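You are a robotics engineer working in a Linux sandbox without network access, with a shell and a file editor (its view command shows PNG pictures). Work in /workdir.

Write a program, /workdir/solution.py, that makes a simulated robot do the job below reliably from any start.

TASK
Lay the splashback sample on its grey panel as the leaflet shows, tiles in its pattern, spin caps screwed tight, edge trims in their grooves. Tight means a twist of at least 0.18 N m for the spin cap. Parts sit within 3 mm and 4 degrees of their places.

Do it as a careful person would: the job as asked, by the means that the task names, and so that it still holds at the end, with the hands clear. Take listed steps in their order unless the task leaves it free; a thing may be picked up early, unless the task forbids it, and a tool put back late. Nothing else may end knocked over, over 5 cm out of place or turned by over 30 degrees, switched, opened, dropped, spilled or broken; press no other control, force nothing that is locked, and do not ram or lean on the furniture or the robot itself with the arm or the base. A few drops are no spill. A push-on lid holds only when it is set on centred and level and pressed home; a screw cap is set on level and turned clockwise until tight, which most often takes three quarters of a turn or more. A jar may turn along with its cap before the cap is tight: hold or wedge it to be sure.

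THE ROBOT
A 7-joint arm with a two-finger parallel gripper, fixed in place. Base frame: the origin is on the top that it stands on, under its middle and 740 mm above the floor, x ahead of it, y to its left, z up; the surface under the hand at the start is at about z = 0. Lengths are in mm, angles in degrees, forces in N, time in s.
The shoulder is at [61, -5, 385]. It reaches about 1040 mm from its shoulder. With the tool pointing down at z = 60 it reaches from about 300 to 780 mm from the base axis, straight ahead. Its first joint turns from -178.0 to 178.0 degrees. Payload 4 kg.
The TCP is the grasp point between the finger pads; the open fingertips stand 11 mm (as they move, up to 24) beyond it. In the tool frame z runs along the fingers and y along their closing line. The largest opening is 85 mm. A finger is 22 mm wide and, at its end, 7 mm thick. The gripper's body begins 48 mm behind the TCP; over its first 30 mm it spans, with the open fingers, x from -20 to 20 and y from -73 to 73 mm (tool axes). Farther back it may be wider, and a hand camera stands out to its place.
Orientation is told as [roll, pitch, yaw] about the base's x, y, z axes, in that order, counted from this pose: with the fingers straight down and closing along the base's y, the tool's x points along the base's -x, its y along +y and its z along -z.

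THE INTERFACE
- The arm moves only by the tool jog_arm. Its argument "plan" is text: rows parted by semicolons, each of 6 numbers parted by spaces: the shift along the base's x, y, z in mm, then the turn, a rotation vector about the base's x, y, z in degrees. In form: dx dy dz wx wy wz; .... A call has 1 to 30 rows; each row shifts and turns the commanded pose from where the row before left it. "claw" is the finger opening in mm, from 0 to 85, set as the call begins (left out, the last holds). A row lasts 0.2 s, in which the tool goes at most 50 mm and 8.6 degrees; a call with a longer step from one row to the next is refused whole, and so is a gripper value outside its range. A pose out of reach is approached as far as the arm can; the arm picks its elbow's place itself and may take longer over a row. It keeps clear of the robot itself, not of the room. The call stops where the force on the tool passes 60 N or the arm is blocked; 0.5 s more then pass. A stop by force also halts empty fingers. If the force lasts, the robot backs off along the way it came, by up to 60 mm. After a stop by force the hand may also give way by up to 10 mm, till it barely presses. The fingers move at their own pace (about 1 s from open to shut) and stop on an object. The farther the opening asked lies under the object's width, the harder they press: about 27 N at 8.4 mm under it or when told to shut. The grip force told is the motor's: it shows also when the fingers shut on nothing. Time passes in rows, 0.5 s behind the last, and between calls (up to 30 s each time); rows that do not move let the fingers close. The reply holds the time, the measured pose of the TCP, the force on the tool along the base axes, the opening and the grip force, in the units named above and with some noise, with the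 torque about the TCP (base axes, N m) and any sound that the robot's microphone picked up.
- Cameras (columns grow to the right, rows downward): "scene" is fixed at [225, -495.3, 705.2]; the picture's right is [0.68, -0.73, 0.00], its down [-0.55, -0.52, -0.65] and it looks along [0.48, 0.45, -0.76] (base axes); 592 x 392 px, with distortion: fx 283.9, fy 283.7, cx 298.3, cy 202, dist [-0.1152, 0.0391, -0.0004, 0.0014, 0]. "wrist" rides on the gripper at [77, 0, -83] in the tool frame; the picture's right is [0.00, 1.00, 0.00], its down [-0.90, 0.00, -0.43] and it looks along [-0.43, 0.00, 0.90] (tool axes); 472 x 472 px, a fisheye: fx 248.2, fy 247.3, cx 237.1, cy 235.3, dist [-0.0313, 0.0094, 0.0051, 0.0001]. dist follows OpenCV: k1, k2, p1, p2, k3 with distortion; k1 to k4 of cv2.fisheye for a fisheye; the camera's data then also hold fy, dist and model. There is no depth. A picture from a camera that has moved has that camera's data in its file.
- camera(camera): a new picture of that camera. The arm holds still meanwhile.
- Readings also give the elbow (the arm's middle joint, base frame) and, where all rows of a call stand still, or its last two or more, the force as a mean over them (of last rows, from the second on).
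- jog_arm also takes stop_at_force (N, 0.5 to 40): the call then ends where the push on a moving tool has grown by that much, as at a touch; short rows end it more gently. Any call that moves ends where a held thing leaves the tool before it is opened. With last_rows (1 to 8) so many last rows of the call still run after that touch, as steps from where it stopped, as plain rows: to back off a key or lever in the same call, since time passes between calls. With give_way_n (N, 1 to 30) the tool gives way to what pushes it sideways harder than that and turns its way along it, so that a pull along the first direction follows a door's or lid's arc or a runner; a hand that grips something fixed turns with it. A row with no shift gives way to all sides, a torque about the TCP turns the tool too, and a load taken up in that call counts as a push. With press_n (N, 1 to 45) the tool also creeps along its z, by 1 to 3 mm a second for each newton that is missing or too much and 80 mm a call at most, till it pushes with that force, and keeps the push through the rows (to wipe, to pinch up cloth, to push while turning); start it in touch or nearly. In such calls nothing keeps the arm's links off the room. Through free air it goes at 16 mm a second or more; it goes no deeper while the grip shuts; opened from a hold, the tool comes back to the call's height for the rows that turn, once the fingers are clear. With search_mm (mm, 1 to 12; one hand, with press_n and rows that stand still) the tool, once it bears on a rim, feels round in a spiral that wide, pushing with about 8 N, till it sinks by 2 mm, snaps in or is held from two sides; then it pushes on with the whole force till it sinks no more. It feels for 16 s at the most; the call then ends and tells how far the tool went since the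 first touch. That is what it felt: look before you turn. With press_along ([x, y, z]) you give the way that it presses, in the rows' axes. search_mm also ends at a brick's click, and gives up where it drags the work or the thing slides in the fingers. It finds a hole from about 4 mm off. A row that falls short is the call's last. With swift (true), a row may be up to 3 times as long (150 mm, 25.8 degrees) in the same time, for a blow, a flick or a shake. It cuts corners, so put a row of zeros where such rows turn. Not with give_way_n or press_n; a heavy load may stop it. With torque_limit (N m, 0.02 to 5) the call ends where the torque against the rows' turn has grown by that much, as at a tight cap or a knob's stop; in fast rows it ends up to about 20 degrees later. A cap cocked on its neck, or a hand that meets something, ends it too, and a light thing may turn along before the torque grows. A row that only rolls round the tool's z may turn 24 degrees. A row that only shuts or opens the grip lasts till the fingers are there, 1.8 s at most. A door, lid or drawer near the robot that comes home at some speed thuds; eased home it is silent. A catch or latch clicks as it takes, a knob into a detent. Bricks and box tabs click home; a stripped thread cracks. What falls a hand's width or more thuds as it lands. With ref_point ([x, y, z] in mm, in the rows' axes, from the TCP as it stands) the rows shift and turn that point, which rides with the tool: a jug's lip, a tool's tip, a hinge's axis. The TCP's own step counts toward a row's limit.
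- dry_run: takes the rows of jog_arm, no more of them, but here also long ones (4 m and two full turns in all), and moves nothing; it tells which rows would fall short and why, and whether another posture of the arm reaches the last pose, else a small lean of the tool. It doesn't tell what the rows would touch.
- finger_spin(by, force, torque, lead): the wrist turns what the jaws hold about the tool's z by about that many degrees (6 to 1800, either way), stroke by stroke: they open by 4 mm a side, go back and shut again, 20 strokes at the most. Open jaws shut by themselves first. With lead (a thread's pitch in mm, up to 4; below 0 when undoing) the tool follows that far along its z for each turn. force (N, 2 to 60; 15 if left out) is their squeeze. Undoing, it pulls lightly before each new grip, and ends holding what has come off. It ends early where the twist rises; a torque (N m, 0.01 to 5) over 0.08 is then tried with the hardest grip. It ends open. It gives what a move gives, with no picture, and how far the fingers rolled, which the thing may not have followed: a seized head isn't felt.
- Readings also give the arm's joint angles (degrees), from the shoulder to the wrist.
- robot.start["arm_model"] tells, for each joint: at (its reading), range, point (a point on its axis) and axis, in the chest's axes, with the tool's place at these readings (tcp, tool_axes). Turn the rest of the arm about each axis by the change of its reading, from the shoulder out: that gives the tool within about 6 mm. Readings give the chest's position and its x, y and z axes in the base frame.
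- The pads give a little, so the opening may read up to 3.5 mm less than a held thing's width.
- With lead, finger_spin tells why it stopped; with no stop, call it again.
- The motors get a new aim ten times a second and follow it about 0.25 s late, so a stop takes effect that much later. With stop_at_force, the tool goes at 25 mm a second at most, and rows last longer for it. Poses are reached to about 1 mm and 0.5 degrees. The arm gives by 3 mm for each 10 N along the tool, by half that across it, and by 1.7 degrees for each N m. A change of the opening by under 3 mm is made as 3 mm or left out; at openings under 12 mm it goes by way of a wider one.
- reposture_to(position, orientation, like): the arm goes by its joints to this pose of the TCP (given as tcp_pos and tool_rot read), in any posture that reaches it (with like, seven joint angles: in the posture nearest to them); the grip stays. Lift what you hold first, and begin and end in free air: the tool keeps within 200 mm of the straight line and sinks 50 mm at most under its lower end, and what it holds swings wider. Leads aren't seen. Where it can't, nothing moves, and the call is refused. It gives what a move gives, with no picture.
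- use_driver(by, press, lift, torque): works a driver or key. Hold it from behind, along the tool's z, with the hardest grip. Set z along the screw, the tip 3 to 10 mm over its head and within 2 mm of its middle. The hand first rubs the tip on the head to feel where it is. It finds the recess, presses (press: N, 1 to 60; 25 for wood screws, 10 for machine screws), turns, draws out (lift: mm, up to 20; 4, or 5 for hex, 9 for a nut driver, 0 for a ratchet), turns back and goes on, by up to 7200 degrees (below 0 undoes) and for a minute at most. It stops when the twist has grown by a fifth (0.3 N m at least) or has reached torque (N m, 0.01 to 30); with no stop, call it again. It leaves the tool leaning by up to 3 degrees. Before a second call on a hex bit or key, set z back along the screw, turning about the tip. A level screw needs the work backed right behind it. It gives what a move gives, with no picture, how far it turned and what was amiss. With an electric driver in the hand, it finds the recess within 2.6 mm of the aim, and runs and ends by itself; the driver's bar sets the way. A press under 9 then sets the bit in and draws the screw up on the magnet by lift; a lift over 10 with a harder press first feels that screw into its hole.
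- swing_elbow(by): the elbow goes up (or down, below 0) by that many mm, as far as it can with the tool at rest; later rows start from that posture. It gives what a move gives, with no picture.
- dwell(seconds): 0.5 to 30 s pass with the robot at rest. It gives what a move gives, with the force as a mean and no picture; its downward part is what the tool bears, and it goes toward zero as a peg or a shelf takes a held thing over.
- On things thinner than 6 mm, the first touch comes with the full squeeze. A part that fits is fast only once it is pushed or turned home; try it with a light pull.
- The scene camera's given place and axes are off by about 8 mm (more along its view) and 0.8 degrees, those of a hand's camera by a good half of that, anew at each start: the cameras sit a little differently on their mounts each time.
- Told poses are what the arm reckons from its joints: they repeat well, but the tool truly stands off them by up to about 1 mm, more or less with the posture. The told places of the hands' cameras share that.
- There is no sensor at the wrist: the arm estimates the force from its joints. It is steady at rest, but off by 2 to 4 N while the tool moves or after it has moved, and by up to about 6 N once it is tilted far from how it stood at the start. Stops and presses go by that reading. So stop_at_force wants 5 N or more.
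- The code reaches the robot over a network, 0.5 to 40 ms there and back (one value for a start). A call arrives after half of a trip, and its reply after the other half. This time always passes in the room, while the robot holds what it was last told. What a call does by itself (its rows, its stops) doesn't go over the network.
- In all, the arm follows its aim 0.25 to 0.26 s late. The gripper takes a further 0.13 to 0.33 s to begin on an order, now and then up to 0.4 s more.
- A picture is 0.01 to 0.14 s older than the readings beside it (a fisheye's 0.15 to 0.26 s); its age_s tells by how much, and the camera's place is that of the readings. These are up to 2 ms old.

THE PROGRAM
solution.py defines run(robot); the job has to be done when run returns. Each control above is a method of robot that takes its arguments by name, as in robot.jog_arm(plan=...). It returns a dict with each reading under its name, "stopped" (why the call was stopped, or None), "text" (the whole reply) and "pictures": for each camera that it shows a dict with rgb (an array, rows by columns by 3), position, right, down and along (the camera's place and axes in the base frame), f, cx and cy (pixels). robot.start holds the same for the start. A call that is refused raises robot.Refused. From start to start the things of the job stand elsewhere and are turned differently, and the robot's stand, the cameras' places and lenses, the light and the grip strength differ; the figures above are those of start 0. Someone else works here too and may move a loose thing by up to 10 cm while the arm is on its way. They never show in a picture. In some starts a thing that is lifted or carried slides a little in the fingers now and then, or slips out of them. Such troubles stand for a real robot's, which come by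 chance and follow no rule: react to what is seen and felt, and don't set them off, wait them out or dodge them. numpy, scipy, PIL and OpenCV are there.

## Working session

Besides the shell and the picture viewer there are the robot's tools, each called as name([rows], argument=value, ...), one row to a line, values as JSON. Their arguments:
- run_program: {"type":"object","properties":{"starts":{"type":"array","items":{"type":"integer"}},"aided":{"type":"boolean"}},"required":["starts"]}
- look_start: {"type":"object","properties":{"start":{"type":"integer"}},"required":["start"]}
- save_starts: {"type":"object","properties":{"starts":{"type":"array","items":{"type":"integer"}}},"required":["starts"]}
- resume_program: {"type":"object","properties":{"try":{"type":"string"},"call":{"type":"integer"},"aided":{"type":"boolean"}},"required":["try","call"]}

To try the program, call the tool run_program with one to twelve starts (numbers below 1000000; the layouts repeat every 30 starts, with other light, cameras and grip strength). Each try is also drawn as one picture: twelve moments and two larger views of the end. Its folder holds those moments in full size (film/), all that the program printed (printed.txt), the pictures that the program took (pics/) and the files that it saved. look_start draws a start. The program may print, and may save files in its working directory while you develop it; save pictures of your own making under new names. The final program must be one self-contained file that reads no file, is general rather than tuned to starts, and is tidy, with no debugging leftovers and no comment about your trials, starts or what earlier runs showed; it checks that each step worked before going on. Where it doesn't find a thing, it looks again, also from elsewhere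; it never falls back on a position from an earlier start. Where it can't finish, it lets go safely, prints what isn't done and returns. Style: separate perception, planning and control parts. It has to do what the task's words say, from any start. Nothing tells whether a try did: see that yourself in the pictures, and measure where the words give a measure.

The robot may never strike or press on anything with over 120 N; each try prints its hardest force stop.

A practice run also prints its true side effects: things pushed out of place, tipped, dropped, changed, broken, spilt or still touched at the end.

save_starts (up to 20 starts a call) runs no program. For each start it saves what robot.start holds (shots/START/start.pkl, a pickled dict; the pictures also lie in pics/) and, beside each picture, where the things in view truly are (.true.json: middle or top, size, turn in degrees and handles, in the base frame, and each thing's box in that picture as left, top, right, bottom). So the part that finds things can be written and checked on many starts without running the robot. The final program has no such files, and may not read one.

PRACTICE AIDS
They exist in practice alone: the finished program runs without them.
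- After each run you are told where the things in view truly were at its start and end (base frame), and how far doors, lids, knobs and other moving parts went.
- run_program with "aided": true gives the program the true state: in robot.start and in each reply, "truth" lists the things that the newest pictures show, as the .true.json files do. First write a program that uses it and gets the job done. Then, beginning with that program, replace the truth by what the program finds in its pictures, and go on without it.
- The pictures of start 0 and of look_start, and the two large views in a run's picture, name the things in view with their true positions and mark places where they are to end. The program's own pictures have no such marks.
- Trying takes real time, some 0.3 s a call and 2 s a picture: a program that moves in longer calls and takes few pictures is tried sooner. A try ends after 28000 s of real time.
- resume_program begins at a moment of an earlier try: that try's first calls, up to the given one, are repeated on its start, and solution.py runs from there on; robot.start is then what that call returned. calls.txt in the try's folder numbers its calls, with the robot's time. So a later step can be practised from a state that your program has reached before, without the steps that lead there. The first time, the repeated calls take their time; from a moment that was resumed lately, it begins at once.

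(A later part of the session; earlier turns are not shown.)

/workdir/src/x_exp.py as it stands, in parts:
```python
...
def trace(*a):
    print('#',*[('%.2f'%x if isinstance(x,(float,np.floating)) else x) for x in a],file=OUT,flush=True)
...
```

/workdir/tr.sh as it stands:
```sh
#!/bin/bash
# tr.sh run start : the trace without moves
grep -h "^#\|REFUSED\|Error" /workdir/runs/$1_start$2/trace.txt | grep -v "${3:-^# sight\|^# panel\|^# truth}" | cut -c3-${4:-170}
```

run_program(starts=[31,33,27,20,2,4,5,8,9,12,23,29], aided=true)

```text
start 31: the program ran to its end; ended at 706 s after 375 calls; force stops 0; side effects: none; picture: runs/015_start31/film.png
truly, at the start (base frame, mm): cement backer panel middle [259.0, 126.0, 12.0], turned -90.0 degrees; green splashback tile middle [208.0, 592.0, 11.0], turned 76.0 degrees; cream splashback tile middle [212.0, 445.0, 14.0], turned 0.0 degrees; blue splashback tile middle [212.0, 362.0, 14.0], turned 0.0 degrees; cream splashback tile middle [325.0, 445.0, 14.0], turned 0.0 degrees; blue splashback tile middle [325.0, 362.0, 14.0], turned 0.0 degrees; green splashback tile middle [325.0, 528.0, 14.0], turned 0.0 degrees; blue splashback tile middle [438.0, 362.0, 14.0], turned 0.0 degrees; green splashback tile middle [444.0, 548.0, 14.0], turned 114.0 degrees; cream splashback tile middle [438.0, 445.0, 14.0], turned 0.0 degrees; spacer post middle [43.0, -148.0, 22.0], turned -1.0 degrees; spacer post middle [345.0, -141.0, 31.0], turned -98.0 degrees; spacer post middle [496.0, -159.0, 31.0], turned -98.0 degrees; spacer post middle [451.0, -184.0, 31.0], turned -87.0 degrees; short edge trim middle [220.0, -246.0, 21.0], turned -7.0 degrees; short edge trim middle [483.0, -251.0, 15.0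], turned -171.0 degrees
truly, at the end (base frame, mm): cement backer panel middle [259.0, 126.0, 12.0], turned -90.0 degrees; green splashback tile middle [208.0, 592.0, 11.0], turned 76.0 degrees; cream splashback tile middle [212.0, 445.0, 14.0], turned 0.0 degrees; blue splashback tile middle [212.0, 362.0, 14.0], turned 0.0 degrees; cream splashback tile middle [325.0, 445.0, 14.0], turned 0.0 degrees; blue splashback tile middle [325.0, 362.0, 14.0], turned 0.0 degrees; green splashback tile middle [325.0, 528.0, 14.0], turned 0.0 degrees; blue splashback tile middle [438.0, 362.0, 14.0], turned 0.0 degrees; green splashback tile middle [444.0, 548.0, 14.0], turned 114.0 degrees; cream splashback tile middle [438.0, 445.0, 14.0], turned 0.0 degrees; spacer post middle [43.0, -148.0, 22.0], turned -1.0 degrees; spacer post middle [345.0, -141.0, 31.0], turned -98.0 degrees; spacer post middle [496.0, -159.0, 31.0], turned -98.0 degrees; spacer post middle [451.0, -184.0, 31.0], turned -87.0 degrees; short edge trim middle [257.0, 287.0, 32.0], turned 0.0 degrees; short edge trim middle [258.0, -34.0, 32.0], turned 0.0 degrees
long trim: there is no clear way
right trim: there is no clear way
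The sample is laid.

start 33: the program ran to its end; ended at 1821 s after 1064 calls; force stops 0; side effects: none; picture: runs/015_start33/film.png
truly, at the start (base frame, mm): cement backer panel middle [368.0, 194.0, 12.0], turned -88.0 degrees; green splashback tile middle [238.0, 667.0, 13.0], turned 134.0 degrees; cream splashback tile middle [262.0, 545.0, 14.0], turned 0.0 degrees; blue splashback tile middle [213.0, 471.0, 14.0], turned -170.0 degrees; cream splashback tile middle [375.0, 545.0, 14.0], turned 0.0 degrees; blue splashback tile middle [375.0, 462.0, 14.0], turned 0.0 degrees; green splashback tile middle [375.0, 628.0, 14.0], turned 0.0 degrees; blue splashback tile middle [488.0, 462.0, 14.0], turned 0.0 degrees; green splashback tile middle [502.0, 666.0, 13.0], turned -90.0 degrees; cream splashback tile middle [488.0, 545.0, 14.0], turned 0.0 degrees; spacer post middle [129.0, 94.0, 22.0], turned 28.0 degrees; spacer post middle [343.0, -93.0, 31.0], turned 125.0 degrees; spacer post middle [431.0, -71.0, 31.0], turned 25.0 degrees; spacer post middle [457.0, -185.0, 31.0], turned -12.0 degrees; short edge trim middle [309.0, -174.0, 23.0], turned -3.0 degrees; short edge trim middle [411.0, -133.0, 23.0], turned -3.0 degrees
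truly, at the end (base frame, mm): cement backer panel middle [369.0, 195.0, 12.0], turned -88.0 degrees; green splashback tile middle [238.0, 667.0, 13.0], turned 134.0 degrees; cream splashback tile middle [262.0, 545.0, 14.0], turned 0.0 degrees; blue splashback tile middle [213.0, 471.0, 14.0], turned -170.0 degrees; cream splashback tile middle [375.0, 545.0, 14.0], turned 0.0 degrees; blue splashback tile middle [375.0, 462.0, 14.0], turned 0.0 degrees; green splashback tile middle [375.0, 628.0, 14.0], turned 0.0 degrees; blue splashback tile middle [488.0, 462.0, 14.0], turned 0.0 degrees; green splashback tile middle [502.0, 666.0, 13.0], turned -90.0 degrees; cream splashback tile middle [488.0, 545.0, 14.0], turned 0.0 degrees; spacer post middle [129.0, 94.0, 22.0], turned 28.0 degrees; spacer post middle [343.0, -93.0, 31.0], turned 125.0 degrees; spacer post middle [393.0, 248.0, 40.0], turned 92.0 degrees; spacer post middle [397.0, 144.0, 40.0], turned 2.0 degrees; short edge trim middle [309.0, -174.0, 23.0], turned -3.0 degrees; short edge trim middle [411.0, -133.0, 23.0], turned -3.0 degrees
far left post: the post is no longer where it was
far left cap: the cap does not catch on the thread: it is upside down
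far left cap: the cap cannot be put down as it is held
far left cap: the cap cannot be put down as it is held
far left cap: the cap does not catch on the thread: it is upside down
far left cap: the cap does not catch on the thread: it is upside down
far right cap: the cap cannot be put down as it is held
far right cap: the cap does not catch on the thread: it is upside down
The sample is laid.

start 27: the program ran to its end; ended at 1762 s after 982 calls; force stops 0; side effects: none; picture: runs/015_start27/film.png
truly, at the start (base frame, mm): cement backer panel middle [332.0, 169.0, 12.0], turned -45.0 degrees; green splashback tile middle [-98.0, 405.0, 10.0], turned -9.0 degrees; cream splashback tile middle [47.0, 323.0, 14.0], turned 45.0 degrees; blue splashback tile middle [106.0, 264.0, 14.0], turned 45.0 degrees; cream splashback tile middle [127.0, 403.0, 14.0], turned 45.0 degrees; blue splashback tile middle [186.0, 344.0, 14.0], turned 45.0 degrees; green splashback tile middle [32.0, 442.0, 14.0], turned 102.0 degrees; blue splashback tile middle [266.0, 424.0, 14.0], turned 45.0 degrees; green splashback tile middle [114.0, 570.0, 12.0], turned 149.0 degrees; cream splashback tile middle [207.0, 483.0, 14.0], turned 45.0 degrees; spacer post middle [463.0, -126.0, 31.0], turned -126.0 degrees; spacer post middle [621.0, 80.0, 31.0], turned -86.0 degrees; spacer post middle [733.0, -19.0, 31.0], turned -48.0 degrees; spacer post middle [595.0, -15.0, 31.0], turned 7.0 degrees; short edge trim middle [611.0, -128.0, 23.0], turned 44.0 degrees; short edge trim middle [650.0, -25.0, 23.0], turned 44.0 degrees
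truly, at the end (base frame, mm): cement backer panel middle [324.0, 162.0, 12.0], turned -45.0 degrees; green splashback tile middle [-98.0, 405.0, 10.0], turned -9.0 degrees; cream splashback tile middle [47.0, 323.0, 14.0], turned 45.0 degrees; blue splashback tile middle [106.0, 264.0, 14.0], turned 45.0 degrees; cream splashback tile middle [127.0, 403.0, 14.0], turned 45.0 degrees; blue splashback tile middle [186.0, 344.0, 14.0], turned 45.0 degrees; green splashback tile middle [32.0, 442.0, 14.0], turned 102.0 degrees; blue splashback tile middle [266.0, 424.0, 14.0], turned 45.0 degrees; green splashback tile middle [114.0, 570.0, 12.0], turned 149.0 degrees; cream splashback tile middle [207.0, 483.0, 14.0], turned 45.0 degrees; spacer post middle [621.0, 80.0, 31.0], turned -86.0 degrees; spacer post middle [733.0, -19.0, 31.0], turned -48.0 degrees; spacer post middle [595.0, -15.0, 31.0], turned 7.0 degrees; short edge trim middle [220.0, 284.0, 34.0], turned 45.0 degrees; short edge trim middle [650.0, -25.0, 23.0], turned 44.0 degrees; long edge trim middle [395.0, 232.0, 36.0], turned 135.0 degrees
Giving up too many tries
Not done: left trim, right trim.

start 20: the program ran to its end; ended at 757 s after 427 calls; force stops 0; side effects: none; picture: runs/015_start20/film.png
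truly, at the start (base frame, mm): cement backer panel middle [335.0, 165.0, 12.0], turned -90.0 degrees; green splashback tile middle [213.0, 577.0, 14.0], turned 10.0 degrees; cream splashback tile middle [271.0, 509.0, 14.0], turned 5.0 degrees; blue splashback tile middle [227.0, 420.0, 14.0], turned 5.0 degrees; cream splashback tile middle [384.0, 518.0, 14.0], turned 5.0 degrees; blue splashback tile middle [391.0, 435.0, 14.0], turned 5.0 degrees; green splashback tile middle [377.0, 601.0, 14.0], turned 5.0 degrees; blue splashback tile middle [503.0, 445.0, 14.0], turned 5.0 degrees; green splashback tile middle [490.0, 610.0, 14.0], turned 5.0 degrees; cream splashback tile middle [496.0, 527.0, 14.0], turned 5.0 degrees; spacer post middle [165.0, -74.0, 10.0], turned 105.0 degrees; spacer post middle [305.0, -132.0, 31.0], turned -171.0 degrees; spacer post middle [384.0, -129.0, 31.0], turned -72.0 degrees; spacer post middle [402.0, -65.0, 31.0], turned 117.0 degrees; short edge trim middle [252.0, -187.0, 15.0], turned -7.0 degrees; short edge trim middle [425.0, -171.0, 23.0], turned 0.0 degrees
truly, at the end (base frame, mm): cement backer panel middle [335.0, 165.0, 12.0], turned -90.0 degrees; green splashback tile middle [213.0, 577.0, 14.0], turned 10.0 degrees; cream splashback tile middle [271.0, 509.0, 14.0], turned 5.0 degrees; blue splashback tile middle [227.0, 420.0, 14.0], turned 5.0 degrees; cream splashback tile middle [384.0, 518.0, 14.0], turned 5.0 degrees; blue splashback tile middle [391.0, 435.0, 14.0], turned 5.0 degrees; green splashback tile middle [377.0, 601.0, 14.0], turned 5.0 degrees; blue splashback tile middle [503.0, 445.0, 14.0], turned 5.0 degrees; green splashback tile middle [490.0, 610.0, 14.0], turned 5.0 degrees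; cream splashback tile middle [496.0, 527.0, 14.0], turned 5.0 degrees; spacer post middle [166.0, -77.0, 10.0], turned 102.0 degrees; spacer post middle [308.0, 216.0, 40.0], turned -90.0 degrees; spacer post middle [362.0, 217.0, 40.0], turned 0.0 degrees; spacer post middle [362.0, 113.0, 40.0], turned 180.0 degrees; short edge trim middle [252.0, -187.0, 15.0], turned -7.0 degrees; short edge trim middle [425.0, -171.0, 23.0], turned 0.0 degrees
near right post: the fingers did not shut on the post
near right post: the fingers did not shut on the post
near right post: the fingers did not shut on the post
near right post: the fingers did not shut on the post
near right post: the fingers did not shut on the post
near right post: the fingers did not shut on the post
near right post: the fingers did not shut on the post
near right post: the fingers did not shut on the post
near right post: the fingers did not shut on the post
near right post: the fingers did not shut on the post
Giving up too many tries
Not done: near right post, middle centre tile, middle left tile, middle right tile, far centre tile, far left tile, far right tile, near centre tile, near left tile, near right tile, far left cap, far right cap, near left cap, near right cap, long trim, left trim, right trim.

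start 2: the program ran to its end; ended at 2531 s after 1462 calls; force stops 0; side effects: none; picture: runs/015_start2/film.png
truly, at the start (base frame, mm): cement backer panel middle [351.0, 144.0, 12.0], turned -45.0 degrees; green splashback tile middle [-62.0, 362.0, 14.0], turned -68.0 degrees; cream splashback tile middle [47.0, 323.0, 14.0], turned 45.0 degrees; blue splashback tile middle [106.0, 264.0, 14.0], turned 45.0 degrees; cream splashback tile middle [127.0, 403.0, 14.0], turned 45.0 degrees; blue splashback tile middle [186.0, 344.0, 14.0], turned 45.0 degrees; green splashback tile middle [69.0, 462.0, 14.0], turned 45.0 degrees; blue splashback tile middle [266.0, 424.0, 14.0], turned 45.0 degrees; green splashback tile middle [149.0, 542.0, 14.0], turned 45.0 degrees; cream splashback tile middle [207.0, 483.0, 14.0], turned 45.0 degrees; spacer post middle [297.0, -196.0, 22.0], turned 44.0 degrees; spacer post middle [489.0, -244.0, 10.0], turned -106.0 degrees; spacer post middle [555.0, -84.0, 31.0], turned 142.0 degrees; spacer post middle [806.0, 32.0, 10.0], turned -63.0 degrees; short edge trim middle [614.0, -140.0, 23.0], turned 42.0 degrees; short edge trim middle [659.0, -39.0, 23.0], turned 42.0 degrees
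truly, at the end (base frame, mm): cement backer panel middle [351.0, 145.0, 12.0], turned -45.0 degrees; green splashback tile middle [239.0, 180.0, 29.0], turned 135.0 degrees; cream splashback tile middle [314.0, 107.0, 29.0], turned -44.0 degrees; blue splashback tile middle [386.0, 34.0, 29.0], turned -45.0 degrees; cream splashback tile middle [278.0, 219.0, 29.0], turned -45.0 degrees; blue splashback tile middle [352.0, 145.0, 29.0], turned -45.0 degrees; green splashback tile middle [389.0, 184.0, 29.0], turned -45.0 degrees; blue splashback tile middle [315.0, 257.0, 29.0], turned -45.0 degrees; green splashback tile middle [425.0, 72.0, 29.0], turned -45.0 degrees; cream splashback tile middle [463.0, 110.0, 29.0], turned -45.0 degrees; spacer post middle [407.0, 128.0, 40.0], turned 135.0 degrees; spacer post middle [296.0, 163.0, 40.0], turned 46.0 degrees; spacer post middle [333.0, 201.0, 40.0], turned -134.0 degrees; spacer post middle [369.0, 90.0, 40.0], turned -45.0 degrees; short edge trim middle [464.0, 31.0, 32.0], turned 45.0 degrees; short edge trim middle [236.0, 258.0, 32.0], turned 45.0 degrees
near left post: the post cannot be put down as it is held
left trim: the short trim cannot be put down as it is held
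right trim: the fingers did not shut on the short trim
right trim: the short trim is no longer where it was
right trim: the short trim cannot be put down as it is held
right trim: the short trim cannot be put down as it is held
right trim: the short trim cannot be put down as it is held
The sample is laid.

start 4: the program ran to its end; ended at 3886 s after 1893 calls; force stops 0; side effects: none; picture: runs/015_start4/film.png
truly, at the start (base frame, mm): cement backer panel middle [346.0, 165.0, 12.0], turned -49.0 degrees; green splashback tile middle [8.0, 371.0, 14.0], turned -33.0 degrees; cream splashback tile middle [-19.0, 252.0, 10.0], turned -128.0 degrees; blue splashback tile middle [106.0, 264.0, 14.0], turned 45.0 degrees; cream splashback tile middle [127.0, 403.0, 14.0], turned 45.0 degrees; blue splashback tile middle [186.0, 344.0, 14.0], turned 45.0 degrees; green splashback tile middle [69.0, 462.0, 14.0], turned 45.0 degrees; blue splashback tile middle [266.0, 424.0, 14.0], turned 45.0 degrees; green splashback tile middle [141.0, 590.0, 13.0], turned 71.0 degrees; cream splashback tile middle [207.0, 483.0, 14.0], turned 45.0 degrees; spacer post middle [427.0, -133.0, 31.0], turned -41.0 degrees; spacer post middle [540.0, -88.0, 31.0], turned -43.0 degrees; spacer post middle [682.0, -88.0, 31.0], turned -30.0 degrees; spacer post middle [583.0, -35.0, 31.0], turned -174.0 degrees; short edge trim middle [600.0, -159.0, 23.0], turned 47.0 degrees; short edge trim middle [635.0, -54.0, 23.0], turned 47.0 degrees
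truly, at the end (base frame, mm): cement backer panel middle [346.0, 165.0, 12.0], turned -49.0 degrees; green splashback tile middle [225.0, 255.0, 38.0], turned -167.0 degrees; cream splashback tile middle [456.0, 121.0, 29.0], turned 131.0 degrees; blue splashback tile middle [106.0, 264.0, 14.0], turned 45.0 degrees; cream splashback tile middle [279.0, 244.0, 29.0], turned -49.0 degrees; blue splashback tile middle [347.0, 165.0, 29.0], turned -49.0 degrees; green splashback tile middle [414.0, 86.0, 29.0], turned -49.0 degrees; blue splashback tile middle [320.0, 278.0, 29.0], turned -50.0 degrees; green splashback tile middle [388.0, 200.0, 29.0], turned -49.0 degrees; cream splashback tile middle [349.0, 364.0, 22.0], turned -46.0 degrees; spacer post middle [401.0, 143.0, 40.0], turned 41.0 degrees; spacer post middle [292.0, 187.0, 40.0], turned 41.0 degrees; spacer post middle [360.0, 108.0, 40.0], turned 41.0 degrees; spacer post middle [333.0, 221.0, 40.0], turned -139.0 degrees; short edge trim middle [600.0, -159.0, 23.0], turned 47.0 degrees; short edge trim middle [635.0, -54.0, 23.0], turned 47.0 degrees
middle centre tile: the part slipped out of the fingers
far centre tile: the part slipped out of the fingers
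far centre tile: the part slipped out of the fingers
far right tile: the part slipped out of the fingers
near centre tile: no tile was found that can be taken
near centre tile: no tile was found that can be taken
near centre tile: no tile was found that can be taken
near centre tile: no tile was found that can be taken
near centre tile: no tile was found that can be taken
near centre tile: no tile was found that can be taken
near centre tile: no tile was found that can be taken
near centre tile: no tile was found that can be taken
near centre tile: no tile was found that can be taken
near centre tile: no tile was found that can be taken
Giving up too many tries
Not done: near centre tile, near left tile, near right tile, far left cap, far right cap, near left cap, near right cap, long trim, left trim, right trim.

start 5: the program ran to its end; ended at 4227 s after 1795 calls; force stops 0; side effects: none; picture: runs/015_start5/film.png
truly, at the start (base frame, mm): cement backer panel middle [368.0, 175.0, 12.0], turned -89.0 degrees; green splashback tile middle [110.0, 576.0, 5.0], turned -59.0 degrees; cream splashback tile middle [271.0, 497.0, 14.0], turned 1.0 degrees; blue splashback tile middle [272.0, 414.0, 14.0], turned 1.0 degrees; cream splashback tile middle [384.0, 498.0, 14.0], turned 1.0 degrees; blue splashback tile middle [385.0, 415.0, 14.0], turned 1.0 degrees; green splashback tile middle [316.0, 591.0, 14.0], turned -78.0 degrees; blue splashback tile middle [498.0, 417.0, 14.0], turned 1.0 degrees; green splashback tile middle [496.0, 583.0, 14.0], turned 1.0 degrees; cream splashback tile middle [497.0, 500.0, 14.0], turned 1.0 degrees; spacer post middle [191.0, 35.0, 22.0], turned -104.0 degrees; spacer post middle [404.0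, -219.0, 31.0], turned -149.0 degrees; spacer post middle [353.0, -128.0, 31.0], turned -145.0 degrees; spacer post middle [364.0, -61.0, 31.0], turned -140.0 degrees; short edge trim middle [539.0, -150.0, 12.0], turned 89.0 degrees; short edge trim middle [411.0, -175.0, 23.0], turned 1.0 degrees
truly, at the end (base frame, mm): cement backer panel middle [366.0, 175.0, 12.0], turned -89.0 degrees; green splashback tile middle [420.0, 175.0, 29.0], turned -90.0 degrees; cream splashback tile middle [364.0, 278.0, 29.0], turned -89.0 degrees; blue splashback tile middle [419.0, 279.0, 29.0], turned -89.0 degrees; cream splashback tile middle [420.0, 72.0, 29.0], turned -89.0 degrees; blue splashback tile middle [366.0, 174.0, 29.0], turned -89.0 degrees; green splashback tile middle [367.0, 71.0, 29.0], turned -89.0 degrees; blue splashback tile middle [498.0, 417.0, 14.0], turned 1.0 degrees; green splashback tile middle [496.0, 583.0, 14.0], turned 1.0 degrees; cream splashback tile middle [363.0, 225.0, 53.0], turned -95.0 degrees; spacer post middle [340.0, 123.0, 40.0], turned -179.0 degrees; spacer post middle [393.0, 227.0, 41.0], turned -89.0 degrees; spacer post middle [393.0, 123.0, 40.0], turned -89.0 degrees; spacer post middle [338.0, 226.0, 40.0], turned -89.0 degrees; short edge trim middle [539.0, -150.0, 12.0], turned 89.0 degrees; short edge trim middle [411.0, -175.0, 23.0], turned 1.0 degrees
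far right post: the far right post does not go in
far centre tile: the fingers did not shut on the tile
near centre tile: the part slipped out of the fingers
near centre tile: no tile was found that can be taken
near centre tile: no tile was found that can be taken
near centre tile: no tile was found that can be taken
near centre tile: no tile was found that can be taken
near centre tile: no tile was found that can be taken
near centre tile: no tile was found that can be taken
near centre tile: no tile was found that can be taken
near centre tile: no tile was found that can be taken
near centre tile: no tile was found that can be taken
Giving up too many tries
Not done: near centre tile, near left tile, near right tile, far left cap, far right cap, near left cap, near right cap, long trim, left trim, right trim.

start 8: the program ran to its end; ended at 562 s after 346 calls; force stops 0; side effects: none; picture: runs/015_start8/film.png
truly, at the start (base frame, mm): cement backer panel middle [301.0, -55.0, 12.0], turned -132.0 degrees; green splashback tile middle [548.0, 309.0, 14.0], turned -13.0 degrees; cream splashback tile middle [386.0, 263.0, 5.0], turned 18.0 degrees; blue splashback tile middle [441.0, 141.0, 14.0], turned -45.0 degrees; cream splashback tile middle [547.0, 161.0, 14.0], turned -51.0 degrees; blue splashback tile middle [521.0, 62.0, 14.0], turned -45.0 degrees; green splashback tile middle [629.0, 215.0, 14.0], turned 156.0 degrees; blue splashback tile middle [601.0, -18.0, 14.0], turned -45.0 degrees; green splashback tile middle [718.0, 99.0, 14.0], turned -45.0 degrees; cream splashback tile middle [660.0, 40.0, 14.0], turned -45.0 degrees; spacer post middle [125.0, -162.0, 10.0], turned -67.0 degrees; spacer post middle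 [158.0, -360.0, 31.0], turned -8.0 degrees; spacer post middle [239.0, -426.0, 31.0], turned 128.0 degrees; spacer post middle [217.0, -312.0, 31.0], turned 113.0 degrees; short edge trim middle [33.0, -359.0, 23.0], turned -45.0 degrees; short edge trim middle [137.0, -397.0, 23.0], turned -45.0 degrees
truly, at the end (base frame, mm): cement backer panel middle [301.0, -55.0, 12.0], turned -132.0 degrees; green splashback tile middle [548.0, 309.0, 14.0], turned -13.0 degrees; cream splashback tile middle [386.0, 263.0, 5.0], turned 18.0 degrees; blue splashback tile middle [441.0, 141.0, 14.0], turned -45.0 degrees; cream splashback tile middle [547.0, 161.0, 14.0], turned -51.0 degrees; blue splashback tile middle [521.0, 62.0, 14.0], turned -45.0 degrees; green splashback tile middle [629.0, 215.0, 14.0], turned 156.0 degrees; blue splashback tile middle [601.0, -18.0, 14.0], turned -45.0 degrees; green splashback tile middle [718.0, 99.0, 14.0], turned -45.0 degrees; cream splashback tile middle [660.0, 40.0, 14.0], turned -45.0 degrees; spacer post middle [125.0, -162.0, 10.0], turned -67.0 degrees; spacer post middle [355.0, -34.0, 40.0], turned 48.0 degrees; spacer post middle [315.0, 1.0, 40.0], turned 48.0 degrees; spacer post middle [287.0, -112.0, 40.0], turned 138.0 degrees; short edge trim middle [33.0, -359.0, 23.0], turned -45.0 degrees; short edge trim middle [137.0, -397.0, 23.0], turned -45.0 degrees
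near right post: no post was found that can be taken
near right post: no post was found that can be taken
near right post: no post was found that can be taken
near right post: no post was found that can be taken
near right post: no post was found that can be taken
near right post: no post was found that can be taken
near right post: no post was found that can be taken
near right post: no post was found that can be taken
near right post: no post was found that can be taken
near right post: no post was found that can be taken
Giving up too many tries
Not done: near right post, middle centre tile, middle left tile, middle right tile, far centre tile, far left tile, far right tile, near centre tile, near left tile, near right tile, far left cap, far right cap, near left cap, near right cap, long trim, left trim, right trim.

start 9: the program ran to its end; ended at 506 s after 344 calls; force stops 0; side effects: none; picture: runs/015_start9/film.png
truly, at the start (base frame, mm): cement backer panel middle [376.0, 40.0, 12.0], turned -34.0 degrees; green splashback tile middle [-26.0, 334.0, 10.0], turned -54.0 degrees; cream splashback tile middle [118.0, 252.0, 14.0], turned 45.0 degrees; blue splashback tile middle [177.0, 194.0, 14.0], turned 45.0 degrees; cream splashback tile middle [198.0, 332.0, 14.0], turned 45.0 degrees; blue splashback tile middle [257.0, 274.0, 14.0], turned 45.0 degrees; green splashback tile middle [99.0, 380.0, 14.0], turned -165.0 degrees; blue splashback tile middle [337.0, 353.0, 14.0], turned 45.0 degrees; green splashback tile middle [201.0, 486.0, 14.0], turned -49.0 degrees; cream splashback tile middle [278.0, 412.0, 14.0], turned 45.0 degrees; spacer post middle [540.0, -170.0, 31.0], turned 12.0 degrees; spacer post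 middle [671.0, -87.0, 31.0], turned -127.0 degrees; spacer post middle [620.0, -188.0, 31.0], turned 35.0 degrees; spacer post middle [735.0, 60.0, 25.0], turned -122.0 degrees; short edge trim middle [666.0, -207.0, 23.0], turned 45.0 degrees; short edge trim middle [704.0, -103.0, 23.0], turned 45.0 degrees
truly, at the end (base frame, mm): cement backer panel middle [376.0, 40.0, 12.0], turned -34.0 degrees; green splashback tile middle [-26.0, 334.0, 10.0], turned -54.0 degrees; cream splashback tile middle [118.0, 252.0, 14.0], turned 45.0 degrees; blue splashback tile middle [177.0, 194.0, 14.0], turned 45.0 degrees; cream splashback tile middle [198.0, 332.0, 14.0], turned 45.0 degrees; blue splashback tile middle [257.0, 274.0, 14.0], turned 45.0 degrees; green splashback tile middle [99.0, 380.0, 14.0], turned -165.0 degrees; blue splashback tile middle [337.0, 353.0, 14.0], turned 45.0 degrees; green splashback tile middle [201.0, 486.0, 14.0], turned -49.0 degrees; cream splashback tile middle [278.0, 412.0, 14.0], turned 45.0 degrees; spacer post middle [434.0, 33.0, 40.0], turned 56.0 degrees; spacer post middle [347.0, 91.0, 40.0], turned -124.0 degrees; spacer post middle [318.0, 47.0, 40.0], turned 146.0 degrees; spacer post middle [735.0, 60.0, 25.0], turned -122.0 degrees; short edge trim middle [666.0, -207.0, 23.0], turned 45.0 degrees; short edge trim middle [704.0, -103.0, 23.0], turned 45.0 degrees
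near right post: no post was found that can be taken
near right post: no post was found that can be taken
near right post: no post was found that can be taken
near right post: no post was found that can be taken
near right post: no post was found that can be taken
near right post: no post was found that can be taken
near right post: no post was found that can be taken
near right post: no post was found that can be taken
near right post: no post was found that can be taken
near right post: no post was found that can be taken
Giving up too many tries
Not done: near right post, middle centre tile, middle left tile, middle right tile, far centre tile, far left tile, far right tile, near centre tile, near left tile, near right tile, far left cap, far right cap, near left cap, near right cap, long trim, left trim, right trim.

start 12: the program ran to its end; ended at 2806 s after 1562 calls; force stops 0; side effects: none; picture: runs/015_start12/film.png
truly, at the start (base frame, mm): cement backer panel middle [314.0, 72.0, 12.0], turned -92.0 degrees; green splashback tile middle [250.0, 560.0, 10.0], turned 125.0 degrees; cream splashback tile middle [257.0, 399.0, 14.0], turned 2.0 degrees; blue splashback tile middle [259.0, 316.0, 14.0], turned 2.0 degrees; cream splashback tile middle [370.0, 403.0, 14.0], turned 2.0 degrees; blue splashback tile middle [372.0, 320.0, 14.0], turned 2.0 degrees; green splashback tile middle [367.0, 486.0, 14.0], turned 2.0 degrees; blue splashback tile middle [485.0, 323.0, 14.0], turned 2.0 degrees; green splashback tile middle [493.0, 513.0, 14.0], turned -158.0 degrees; cream splashback tile middle [483.0, 406.0, 14.0], turned 2.0 degrees; spacer post middle [263.0, -232.0, 31.0], turned -90.0 degrees; spacer post middle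 [476.0, -187.0, 31.0], turned -63.0 degrees; spacer post middle [394.0, -127.0, 21.0], turned 0.0 degrees; spacer post middle [487.0, -331.0, 31.0], turned 161.0 degrees; short edge trim middle [333.0, -324.0, 23.0], turned 0.0 degrees; short edge trim middle [577.0, -278.0, 6.0], turned -93.0 degrees
truly, at the end (base frame, mm): cement backer panel middle [314.0, 72.0, 12.0], turned -92.0 degrees; green splashback tile middle [368.0, 71.0, 29.0], turned 88.0 degrees; cream splashback tile middle [317.0, 176.0, 29.0], turned -92.0 degrees; blue splashback tile middle [371.0, 174.0, 29.0], turned -93.0 degrees; cream splashback tile middle [364.0, -34.0, 29.0], turned -91.0 degrees; blue splashback tile middle [314.0, 72.0, 29.0], turned 88.0 degrees; green splashback tile middle [310.0, -32.0, 29.0], turned 88.0 degrees; blue splashback tile middle [256.0, -29.0, 29.0], turned -92.0 degrees; green splashback tile middle [264.0, 178.0, 29.0], turned -93.0 degrees; cream splashback tile middle [261.0, 74.0, 29.0], turned -92.0 degrees; spacer post middle [289.0, 125.0, 40.0], turned -2.0 degrees; spacer post middle [342.0, 123.0, 40.0], turned -2.0 degrees; spacer post middle [285.0, 22.0, 40.0], turned 87.0 degrees; spacer post middle [339.0, 20.0, 40.0], turned -92.0 degrees; short edge trim middle [318.0, 233.0, 32.0], turned 178.0 degrees; short edge trim middle [307.0, -88.0, 32.0], turned -2.0 degrees
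middle centre tile: the part slipped out of the fingers
middle right tile: the part slipped out of the fingers
far right tile: the part slipped out of the fingers
right trim: the short trim cannot be put down as it is held
right trim: the fingers did not shut on the short trim
right trim: the fingers did not shut on the short trim
right trim: the part slipped out of the fingers
right trim: there is no clear way
The sample is laid.

start 23: the program ran to its end; ended at 2517 s after 1388 calls; force stops 0; side effects: none; picture: runs/015_start23/film.png
truly, at the start (base frame, mm): cement backer panel middle [360.0, -41.0, 12.0], turned -138.0 degrees; green splashback tile middle [588.0, 359.0, 14.0], turned 151.0 degrees; cream splashback tile middle [536.0, 271.0, 14.0], turned -35.0 degrees; blue splashback tile middle [499.0, 183.0, 14.0], turned -43.0 degrees; cream splashback tile middle [638.0, 168.0, 14.0], turned -43.0 degrees; blue splashback tile middle [582.0, 107.0, 14.0], turned -43.0 degrees; green splashback tile middle [694.0, 229.0, 14.0], turned -43.0 degrees; blue splashback tile middle [665.0, 31.0, 14.0], turned -43.0 degrees; green splashback tile middle [785.0, 165.0, 14.0], turned 81.0 degrees; cream splashback tile middle [751.0, 47.0, 14.0], turned -34.0 degrees; spacer post middle [50.0, -171.0, 31.0], turned -11.0 degrees; spacer post middle [135.0, -265.0, 31.0], turned -138.0 degrees; spacer post middle [100.0, -228.0, 31.0], turned -116.0 degrees; spacer post middle [286.0, -400.0, 31.0], turned 39.0 degrees; short edge trim middle [60.0, -319.0, 23.0], turned -48.0 degrees; short edge trim middle [162.0, -362.0, 23.0], turned -48.0 degrees
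truly, at the end (base frame, mm): cement backer panel middle [360.0, -40.0, 12.0], turned -137.0 degrees; green splashback tile middle [284.0, -111.0, 29.0], turned 43.0 degrees; cream splashback tile middle [437.0, 30.0, 29.0], turned -137.0 degrees; blue splashback tile middle [361.0, -40.0, 29.0], turned -138.0 degrees; cream splashback tile middle [320.0, -150.0, 29.0], turned -138.0 degrees; blue splashback tile middle [473.0, -10.0, 29.0], turned -138.0 degrees; green splashback tile middle [397.0, -80.0, 29.0], turned -137.0 degrees; blue splashback tile middle [248.0, -71.0, 29.0], turned -138.0 degrees; green splashback tile middle [401.0, 70.0, 29.0], turned -137.0 degrees; cream splashback tile middle [324.0, -1.0, 29.0], turned -137.0 degrees; spacer post middle [304.0, -56.0, 40.0], turned 43.0 degrees; spacer post middle [340.0, -95.0, 40.0], turned -48.0 degrees; spacer post middle [381.0, 15.0, 40.0], turned -47.0 degrees; spacer post middle [417.0, -25.0, 40.0], turned 42.0 degrees; short edge trim middle [241.0, -148.0, 32.0], turned -48.0 degrees; short edge trim middle [478.0, 69.0, 32.0], turned -48.0 degrees
near right post: the part slipped out of the fingers
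far right tile: the fingers did not shut on the tile
left trim: the left trim does not go in
The sample is laid.

start 29: the program ran to its end; ended at 3303 s after 1910 calls; force stops 0; side effects: none; picture: runs/015_start29/film.png
truly, at the start (base frame, mm): cement backer panel middle [425.0, 90.0, 12.0], turned -45.0 degrees; green splashback tile middle [-1.0, 293.0, 14.0], turned 157.0 degrees; cream splashback tile middle [118.0, 252.0, 14.0], turned 45.0 degrees; blue splashback tile middle [177.0, 194.0, 14.0], turned 45.0 degrees; cream splashback tile middle [198.0, 332.0, 14.0], turned 45.0 degrees; blue splashback tile middle [257.0, 274.0, 14.0], turned 45.0 degrees; green splashback tile middle [139.0, 391.0, 14.0], turned 45.0 degrees; blue splashback tile middle [337.0, 353.0, 14.0], turned 45.0 degrees; green splashback tile middle [242.0, 534.0, 13.0], turned -151.0 degrees; cream splashback tile middle [278.0, 412.0, 14.0], turned 45.0 degrees; spacer post middle [524.0, -205.0, 31.0], turned 24.0 degrees; spacer post middle [591.0, -205.0, 31.0], turned 36.0 degrees; spacer post middle [543.0, -134.0, 31.0], turned 6.0 degrees; spacer post middle [776.0, -151.0, 31.0], turned 4.0 degrees; short edge trim middle [669.0, -244.0, 23.0], turned 44.0 degrees; short edge trim middle [708.0, -141.0, 23.0], turned 44.0 degrees
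truly, at the end (base frame, mm): cement backer panel middle [446.0, 61.0, 12.0], turned -42.0 degrees; green splashback tile middle [333.0, 90.0, 29.0], turned -42.0 degrees; cream splashback tile middle [410.0, 21.0, 29.0], turned -41.0 degrees; blue splashback tile middle [487.0, -48.0, 29.0], turned -42.0 degrees; cream splashback tile middle [370.0, 130.0, 29.0], turned -42.0 degrees; blue splashback tile middle [405.0, 170.0, 29.0], turned -42.0 degrees; green splashback tile middle [523.0, -8.0, 29.0], turned -42.0 degrees; blue splashback tile middle [446.0, 61.0, 29.0], turned -42.0 degrees; green splashback tile middle [482.0, 101.0, 29.0], turned 138.0 degrees; cream splashback tile middle [559.0, 32.0, 29.0], turned -43.0 degrees; spacer post middle [390.0, 76.0, 40.0], turned 47.0 degrees; short edge trim middle [326.0, 168.0, 32.0], turned 48.0 degrees; short edge trim middle [413.0, -236.0, 12.0], turned -45.0 degrees; long edge trim middle [504.0, 125.0, 32.0], turned -42.0 degrees; spin cap middle [389.0, 76.0, 46.0], turned -97.0 degrees; spin cap middle [466.0, 7.0, 46.0], turned -47.0 degrees
near left post: the near left post is not in its place
far centre tile: the tile is no longer where it was
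near right cap: the cap is no longer where it was
long trim: the long trim is no longer where it was
long trim: the long trim cannot be put down as it is held
right trim: the right trim does not go in
right trim: the short trim cannot be put down as it is held
right trim: the short trim cannot be put down as it is held
right trim: the short trim cannot be put down as it is held
right trim: the short trim cannot be put down as it is held
right trim: the short trim cannot be put down as it is held
right trim: the short trim cannot be put down as it is held
right trim: the short trim cannot be put down as it is held
right trim: the short trim cannot be put down as it is held
right trim: the short trim cannot be put down as it is held
Giving up too many tries
Not done: right trim.
```

```bash
cd /workdir
./tr.sh 015 29 "^# stroke\|^# cap\|^# panel\|^# truth" 150 | awk '/===== long trim/{c++} c>=1' | head -75
```

```text
===== long trim 1210
plan 6.05 slot 3.81 0.00 12
TROUBLE the long trim is no longer where it was
===== long trim 1218
===== long trim 1227
plan 5.08 slot 19.81 20.00 12
pick long trim [ 760.05 -273.49   12.5 ] 0.00 0.88 [  3.88   2.95 -10.51   0.46   0.07   0.04] None
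sight 0.70 [ 0.6   0.66 -0.14  0.11  0.29  0.  ]
sight 0.60 [-0.21 -0.06 -0.11 -0.11  0.07  0.37]
sight 0.67 [-0.37  0.51 -0.13  0.13  0.01 -0.19]
sight 0.75 [ 9.93 -0.39 -7.54 -0.13 -3.16  0.16]
inserted -2.90 [-0.35 -0.16  2.9   0.02 -0.25 -0.97] [-6.77 -0.41  7.57 -0.08 -2.98  0.77]
RESULT long trim 0.78 [ 6.38  0.17  0.    0.   -0.    0.12] [509.13 121.82  31.5 ] None
===== long trim 1264
plan 3.28 slot 0.00 0.00 12
pick long trim [509.13 121.5   31.5 ] 0.00 0.77 [-0.01 -0.32  0.    0.    0.   -0.16] None
sight 0.50 [-0.23  1.25  0.22  0.19  8.3  -0.43]
TROUBLE the long trim cannot be put down as it is held
===== long trim 1278
sight 0.49 [-1.55  0.12  7.24  0.05  0.08  0.2 ]
sight 0.46 [ 0.22  0.06 -0.05  0.01 -0.    0.05]
sight 0.72 [ 6.29 -1.13 10.35 -0.19 -3.77  0.02]
sight 0.61 [-0.14  0.01  0.06  0.01 -0.16  0.11]
sight 0.61 [ 0.07 -0.11 -0.05 -0.02  0.04  0.01]
put down long trim [ 413.24 -234.88   12.5 ] None
===== long trim 1318
plan 3.31 slot 0.00 0.00 12
pick long trim [ 412.   -232.52   12.5 ] 0.00 0.70 [-1.24  2.36  0.    0.    0.   -0.1 ] None
sight 0.54 [-0.52  0.17  0.01  0.03  0.    0.08]
sight 0.58 [-0.05  0.24  0.07  0.04 -0.18 -0.12]
sight 0.67 [ 0.11 -0.81  0.01 -0.13 -0.03  0.06]
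sight 0.78 [ 0.1   0.08  0.03  0.02 -0.09  0.35]
inserted -0.14 [-0.28 -0.04  0.14  0.13 -0.25 -0.33] [ 0.21 -0.24 -0.12 -0.25  0.19 -0.02]
RESULT long trim 0.67 [ 0.16 -0.08 -0.    0.    0.   -0.04] [503.91 125.65  31.5 ] None
===== long trim 1355
===== left trim 1355
plan 3.18 slot 0.00 0.00 12
pick short trim [ 688.06 -265.98   21.5 ] 0.00 0.80 [ 0.38 -0.06  0.    0.    0.    0.05] T[687.0, -266.0, 23.0] y33 t0
sight 0.67 [-1.69  0.74  3.74  0.13 -1.5   0.14]
sight 0.64 [-0.1   0.49 -0.05  0.09 -0.09 -0.27]
sight 0.57 [-0.11 -0.21 -0.03 -0.03 -0.07  0.02]
sight 0.66 [ 0.98 -0.22 -2.07 -0.03  1.47 -0.34]
inserted -4.94 [-0.02  1.29  4.94  1.33 -1.31  0.64] [-1.44 -0.58 -2.83  0.04  0.39 -0.3 ]
sight 0.53 [-0.46  0.3   0.04  0.05 -0.06  0.17]
sight 0.67 [ 1.26  0.03 -2.54 -0.    1.85 -0.36]
inserted -4.18 [-0.16  1.54  4.18  1.49 -2.16  0.41] [-1.6  -0.74 -1.6   0.6   0.7  -0.05]
sight 0.54 [-0.12  0.08 -0.05  0.02 -0.14  0.05]
sight 0.61 [ 0.28 -0.22 -0.04 -0.04 -0.24 -0.21]
inserted -1.96 [-0.14  1.01  1.96  0.09  0.18  0.35] [-0.35 -0.69 -1.92 -0.22  0.19 -0.14]
RESULT left trim 0.63 [-0.01 -0.6   0.   -0.    0.   -0.1 ] [327.09 168.43  31.5 ] T[326.0, 168.0, 32.0] y48 t0
===== left trim 1415
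===== right trim 1415
plan 2.94 slot 0.00 0.00 12
pick short trim [ 745.68 -172.87   21.5 ] 0.00 0.69 [-0.02 -0.68 -0.    0.    0.   -0.08] T[745.0, -173.0, 23.0] y33 t0
sight 0.70 [-0.88  0.75  2.85  0.13 -2.58  0.13]
sight 0.55 [-0.19  0.34  0.    0.06 -0.08 -0.11]
sight 0.61 [-0.39  0.1   0.    0.02  0.02 -0.19]
sight 0.60 [ 0.53 -0.18  0.01 -0.05 -0.07  0.51]
inserted -4.51 [-0.03  0.23  4.51 -0.14  0.39 -1.  ] [ 0.69 -0.13 -4.49 -0.22 -0.29  0.49]
sight 0.58 [-0.09 -0.04  0.01  0.   -0.02 -0.28]
sight 0.59 [-0.12 -0.18  0.01 -0.02 -0.01 -0.37]
inserted -4.71 [-0.04 -0.04  4.71 -0.05  0.35  0.92] [ 0.13 -0.02 -4.72 -0.27 -0.26 -0.56]
sight 0.60 [-0.3   0.05  0.01  0.01 -0.02 -0.02]
sight 0.65 [-0.13 -0.04  0.05 -0.02 -0.04  0.35]
inserted -5.25 [ 0.39  0.57  5.25 -0.02  0.49 -0.87] [-0.53 -0.32 -5.3  -0.35 -0.31  0.51]
sight 0.55 [-0.03 -0.08 -0.01 -0.01 -0.02 -0.14]
sight 0.54 [ 0.15  0.21 -0.    0.01 -0.01  0.61]
inserted -5.60 [-0.62 -0.14  5.6  -0.33 -0.55 -1.  ] [ 0.58 -0.08 -5.6   0.67  0.14  0.39]
sight 0.59 [ 0.02 -0.01  0.    0.01 -0.04 -0.28]
sight 0.63 [ 0.01  0.1  -0.04  0.02  0.03 -0.17]
inserted -5.49 [-0.08 -0.22  5.49  0.28  0.2   0.32] [ 0.15 -0.27 -5.44 -0.32  0.04 -0.15]
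TROUBLE the right trim does not go in
===== right trim 1489
sight 0.45 [-0.08  0.14 -0.06  0.03  0.06 -0.15]
sight 0.47 [ 0.02  0.11 -0.05  0.02  0.03 -0.09]
```

```bash
cd /workdir && for d in runs/015_start*; do echo $d $(stat -c %y $d/film.png | cut -c12-19) $(stat -c %y $d/log.pkl | cut -c12-19) $(stat -c %w $d | cut -c12-19); done; stat -c %y solution.py; ls runs/015_start9 runs/015_start9/film | head -30; tail -3 runs/015_start9/calls.txt | cut -c1-200
```

```text
runs/015_start12 00:00:00 04:30:42 03:30:43
runs/015_start2 00:00:00 04:22:42 03:30:24
runs/015_start20 00:00:00 03:43:14 03:30:26
runs/015_start23 00:00:00 04:28:13 03:30:10
runs/015_start27 00:00:00 04:05:09 03:30:11
runs/015_start29 00:00:00 04:46:49 03:30:42
runs/015_start31 00:00:00 03:45:11 03:30:11
runs/015_start33 00:00:00 04:04:15 03:30:24
runs/015_start4 00:00:00 04:36:33 03:30:10
runs/015_start5 00:00:00 04:43:48 03:30:43
runs/015_start8 00:00:00 03:43:39 03:30:26
runs/015_start9 00:00:00 03:41:25 03:30:41
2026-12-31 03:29:28.494421832 +0000
runs/015_start9:
calls.txt
film
film.png
log.pkl
pics
printed.txt
solution.py
trace.txt

runs/015_start9/film:
00_0s.png
01_29s.png
02_51s.png
03_77s.png
04_119s.png
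05_161s.png
06_191s.png
07_242s.png
08_288s.png
09_360s.png
10_424s.png
11_506s.png
342 504.9 s jog_arm
343 505.6 s jog_arm
344 506.4 s jog_arm
```

```bash
cd /workdir && python3 - <<'E'
import glob,re,collections
for f in sorted(glob.glob('runs/015_start*/trace.txt')):
    name='';last=None;out=[]
    for l in open(f):
        if l.startswith('# ====='): name=' '.join(l.split()[2:-1])
        if 'search_mm' in l: last=re.sub(r'\s+',' ',l.split('}')[-1]).strip()
        if l.startswith('# inserted') and last is not None:
            if 'trim' in name or 'start5' in f or 'start29' in f: out.append('%s %s: %s'%(name,l.split()[2],last[:150]))
            last=None
    print(f); print('\n'.join(out))
E
```

```text
runs/015_start12/trace.txt
long trim -2.56: the tool went since the first touch: [-0.1, 0.8, -1.3]
left trim -2.50: the tool went since the first touch: [-0.2, 0.0, -1.4]
right trim 2.13: the tool went since the first touch: [-2.0, 0.5, 0.1]
right trim -4.44: the tool went since the first touch: [-0.3, 0.4, -0.1]
right trim -2.68: the tool went since the first touch: [-1.2, 0.4, -0.2]
right trim -1.61: the tool went since the first touch: [-0.2, 0.5, -1.5]
runs/015_start2/trace.txt
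long trim -4.96: the tool went since the first touch: [1.7, -1.4, -2.9]
long trim -4.10: the tool went since the first touch: [-1.2, 1.3, -0.7]
long trim -2.75: the tool went since the first touch: [0.5, -0.4, -1.3]
left trim -1.46: the tool went since the first touch: [-0.4, -0.2, -0.6]
right trim -0.44: the tool went since the first touch: [-0.3, -0.2, -0.6]
runs/015_start20/trace.txt

runs/015_start23/trace.txt
long trim -6.97: the tool went since the first touch: [-1.3, -1.7, -2.3]
long trim -2.60: the tool went since the first touch: [0.5, 0.2, -0.2]
long trim -1.89: the tool went since the first touch: [-1.2, 0.4, -5.4]
left trim -4.06: the tool went since the first touch: [-0.4, 0.4, -2.2]
left trim -4.36: the tool went since the first touch: [0.1, -0.1, -0.3]
left trim -4.14: the tool went since the first touch: [0.4, -0.6, -3.6]
left trim -4.38: the tool went since the first touch: [-0.1, 0.4, -0.1]
left trim -4.25: the tool went since the first touch: [-0.1, 0.1, -2.2]
left trim -3.04: the tool went since the first touch: [-0.5, 0.3, -3.5]
right trim -1.06: the tool went since the first touch: [0.2, 0.1, -0.4]
right trim -0.47: the tool went since the first touch: [0.3, 0.2, -0.7]
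right trim -1.56: the tool went since the first touch: [0.2, 0.5, -0.9]
runs/015_start27/trace.txt
long trim -12.98: the tool went since the first touch: [-0.8, -2.7, -5.7]
long trim -4.64: the tool went since the first touch: [-1.2, -1.4, -2.9]
long trim -7.85: the tool went since the first touch: [-0.7, -0.7, -3.5]
long trim -3.78: the tool went since the first touch: [-2.0, 3.1, -2.8]
long trim -0.73: the tool went since the first touch: [-0.1, 0.6, 0.0]
long trim -2.01: the tool went since the first touch: [-0.5, 0.0, -1.8]
left trim 3.15: the tool went since the first touch: [0.1, 0.6, -1.3]
left trim 2.03: the tool went since the first touch: [0.2, 0.4, -1.0]
left trim 1.03: the tool went since the first touch: [-1.2, -0.6, -0.8]
left trim -1.33: the tool went since the first touch: [0.7, 0.9, -1.4]
left trim -1.07: the tool went since the first touch: [-0.1, 0.4, -1.1]
left trim -0.83: the tool went since the first touch: [-0.5, -0.2, -1.0]
left trim -0.62: the tool went since the first touch: [-0.2, -1.1, -0.7]
left trim -1.29: the tool went since the first touch: [-0.4, 0.2, -1.1]
left trim -0.37: the tool went since the first touch: [-0.9, -0.5, -0.6]
left trim -0.27: the tool went since the first touch: [-0.2, 0.1, -0.5]
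left trim -0.99: the tool went since the first touch: [1.5, 1.5, -0.9]
left trim -0.58: the tool went since the first touch: [-0.3, 0.3, -0.7]
left trim 2.40: the tool went since the first touch: [-1.3, -0.5, -0.9]
left trim 1.03: the tool went since the first touch: [-1.5, -1.3, -1.4]
left trim -1.09: the tool went since the first touch: [-0.2, -0.1, -1.3]
left trim -1.05: the tool went since the first touch: [-1.1, -0.5, -1.0]
left trim -1.43: the tool went since the first touch: [-0.2, -2.7, -3.3]
left trim -1.42: the tool went since the first touch: [2.1, 0.0, -3.4]
left trim -0.90: the tool went since the first touch: [-0.3, 0.2, -1.0]
left trim -1.20: the tool went since the first touch: [-1.1, -0.6, -1.1]
left trim -1.06: the tool went since the first touch: [-0.1, 0.5, -0.9]
left trim -1.42: the tool went since the first touch: [0.1, -0.5, -1.3]
left trim -0.73: the tool went since the first touch: [-1.6, -1.2, -0.9]
runs/015_start29/trace.txt
far left post -0.04: stopped in row 2: it sank and bears again, or is held from two sides; the commanded pose is now the measured one the tool went since the first touch: 
far right post -2.44: stopped in row 2: it sank and bears again, or is held from two sides; the commanded pose is now the measured one the tool went since the first touch: 
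near left post 3.40: stopped in row 2: it sank and bears again, or is held from two sides; the commanded pose is now the measured one the tool went since the first touch: 
near left post 3.67: stopped in row 2: it sank and bears again, or is held from two sides; the commanded pose is now the measured one the tool went since the first touch: 
near left post 5.78: stopped in row 2: it sank and bears again, or is held from two sides; the commanded pose is now the measured one the tool went since the first touch: 
near left post 3.55: the tool went since the first touch: [5.0, 0.4, -2.1]
near left post 2.74: the tool went since the first touch: [8.1, -11.5, 0.7]
near left post -0.23: out of reach, approached as far as the arm can: row 2 (row 2: joint 4 at its end (1 is at the shoulder); short by 0.0 mm and 0.0 degrees) the tool wen
near right post -3.01: stopped in row 2: it sank and bears again, or is held from two sides; the commanded pose is now the measured one the tool went since the first touch: 
long trim -2.90: the tool went since the first touch: [0.0, 0.2, 0.0]
long trim -0.14: the tool went since the first touch: [0.1, 0.0, -0.3]
left trim -4.94: the tool went since the first touch: [-0.3, -0.8, -3.2]
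left trim -4.18: the tool went since the first touch: [-1.0, -1.9, -4.2]
left trim -1.96: the tool went since the first touch: [0.0, 0.1, -0.3]
right trim -4.51: the tool went since the first touch: [-0.2, -0.1, -3.2]
right trim -4.71: the tool went since the first touch: [-0.3, -0.2, -0.3]
right trim -5.25: the tool went since the first touch: [-0.2, 0.0, -0.4]
right trim -5.60: the tool went since the first touch: [0.0, 0.1, -4.1]
right trim -5.49: the tool went since the first touch: [-0.1, 0.1, 0.0]
runs/015_start31/trace.txt
long trim -0.31: the tool went since the first touch: [0.0, 0.2, -0.5]
left trim -0.29: the tool went since the first touch: [-0.5, -1.9, -0.5]
right trim -1.14: the tool went since the first touch: [0.2, 0.5, -1.2]
runs/015_start33/trace.txt

runs/015_start4/trace.txt

runs/015_start5/trace.txt
far left post 0.18: the tool went since the first touch: [-0.7, -1.3, 0.3]
far right post 4.81: the tool went since the first touch: [-0.7, 1.3, -0.1]
far right post 4.03: the tool went since the first touch: [1.0, 0.7, -0.6]
far right post 3.74: stopped in row 2: it sank and bears again, or is held from two sides; the commanded pose is now the measured one the tool went since the first touch: 
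far right post 3.58: stopped in row 2: it sank and bears again, or is held from two sides; the commanded pose is now the measured one the tool went since the first touch: 
far right post 3.19: the tool went since the first touch: [-1.5, 1.1, 0.0]
far right post 2.85: stopped in row 2: it sank and bears again, or is held from two sides; the commanded pose is now the measured one the tool went since the first touch: 
far right post 2.09: stopped in row 2: it sank and bears again, or is held from two sides; the commanded pose is now the measured one the tool went since the first touch: 
near left post 0.43: the tool went since the first touch: [1.2, -0.8, 0.2]
near right post -0.46: stopped in row 2: it sank and bears again, or is held from two sides; the commanded pose is now the measured one the tool went since the first touch: 
runs/015_start8/trace.txt

runs/015_start9/trace.txt
```

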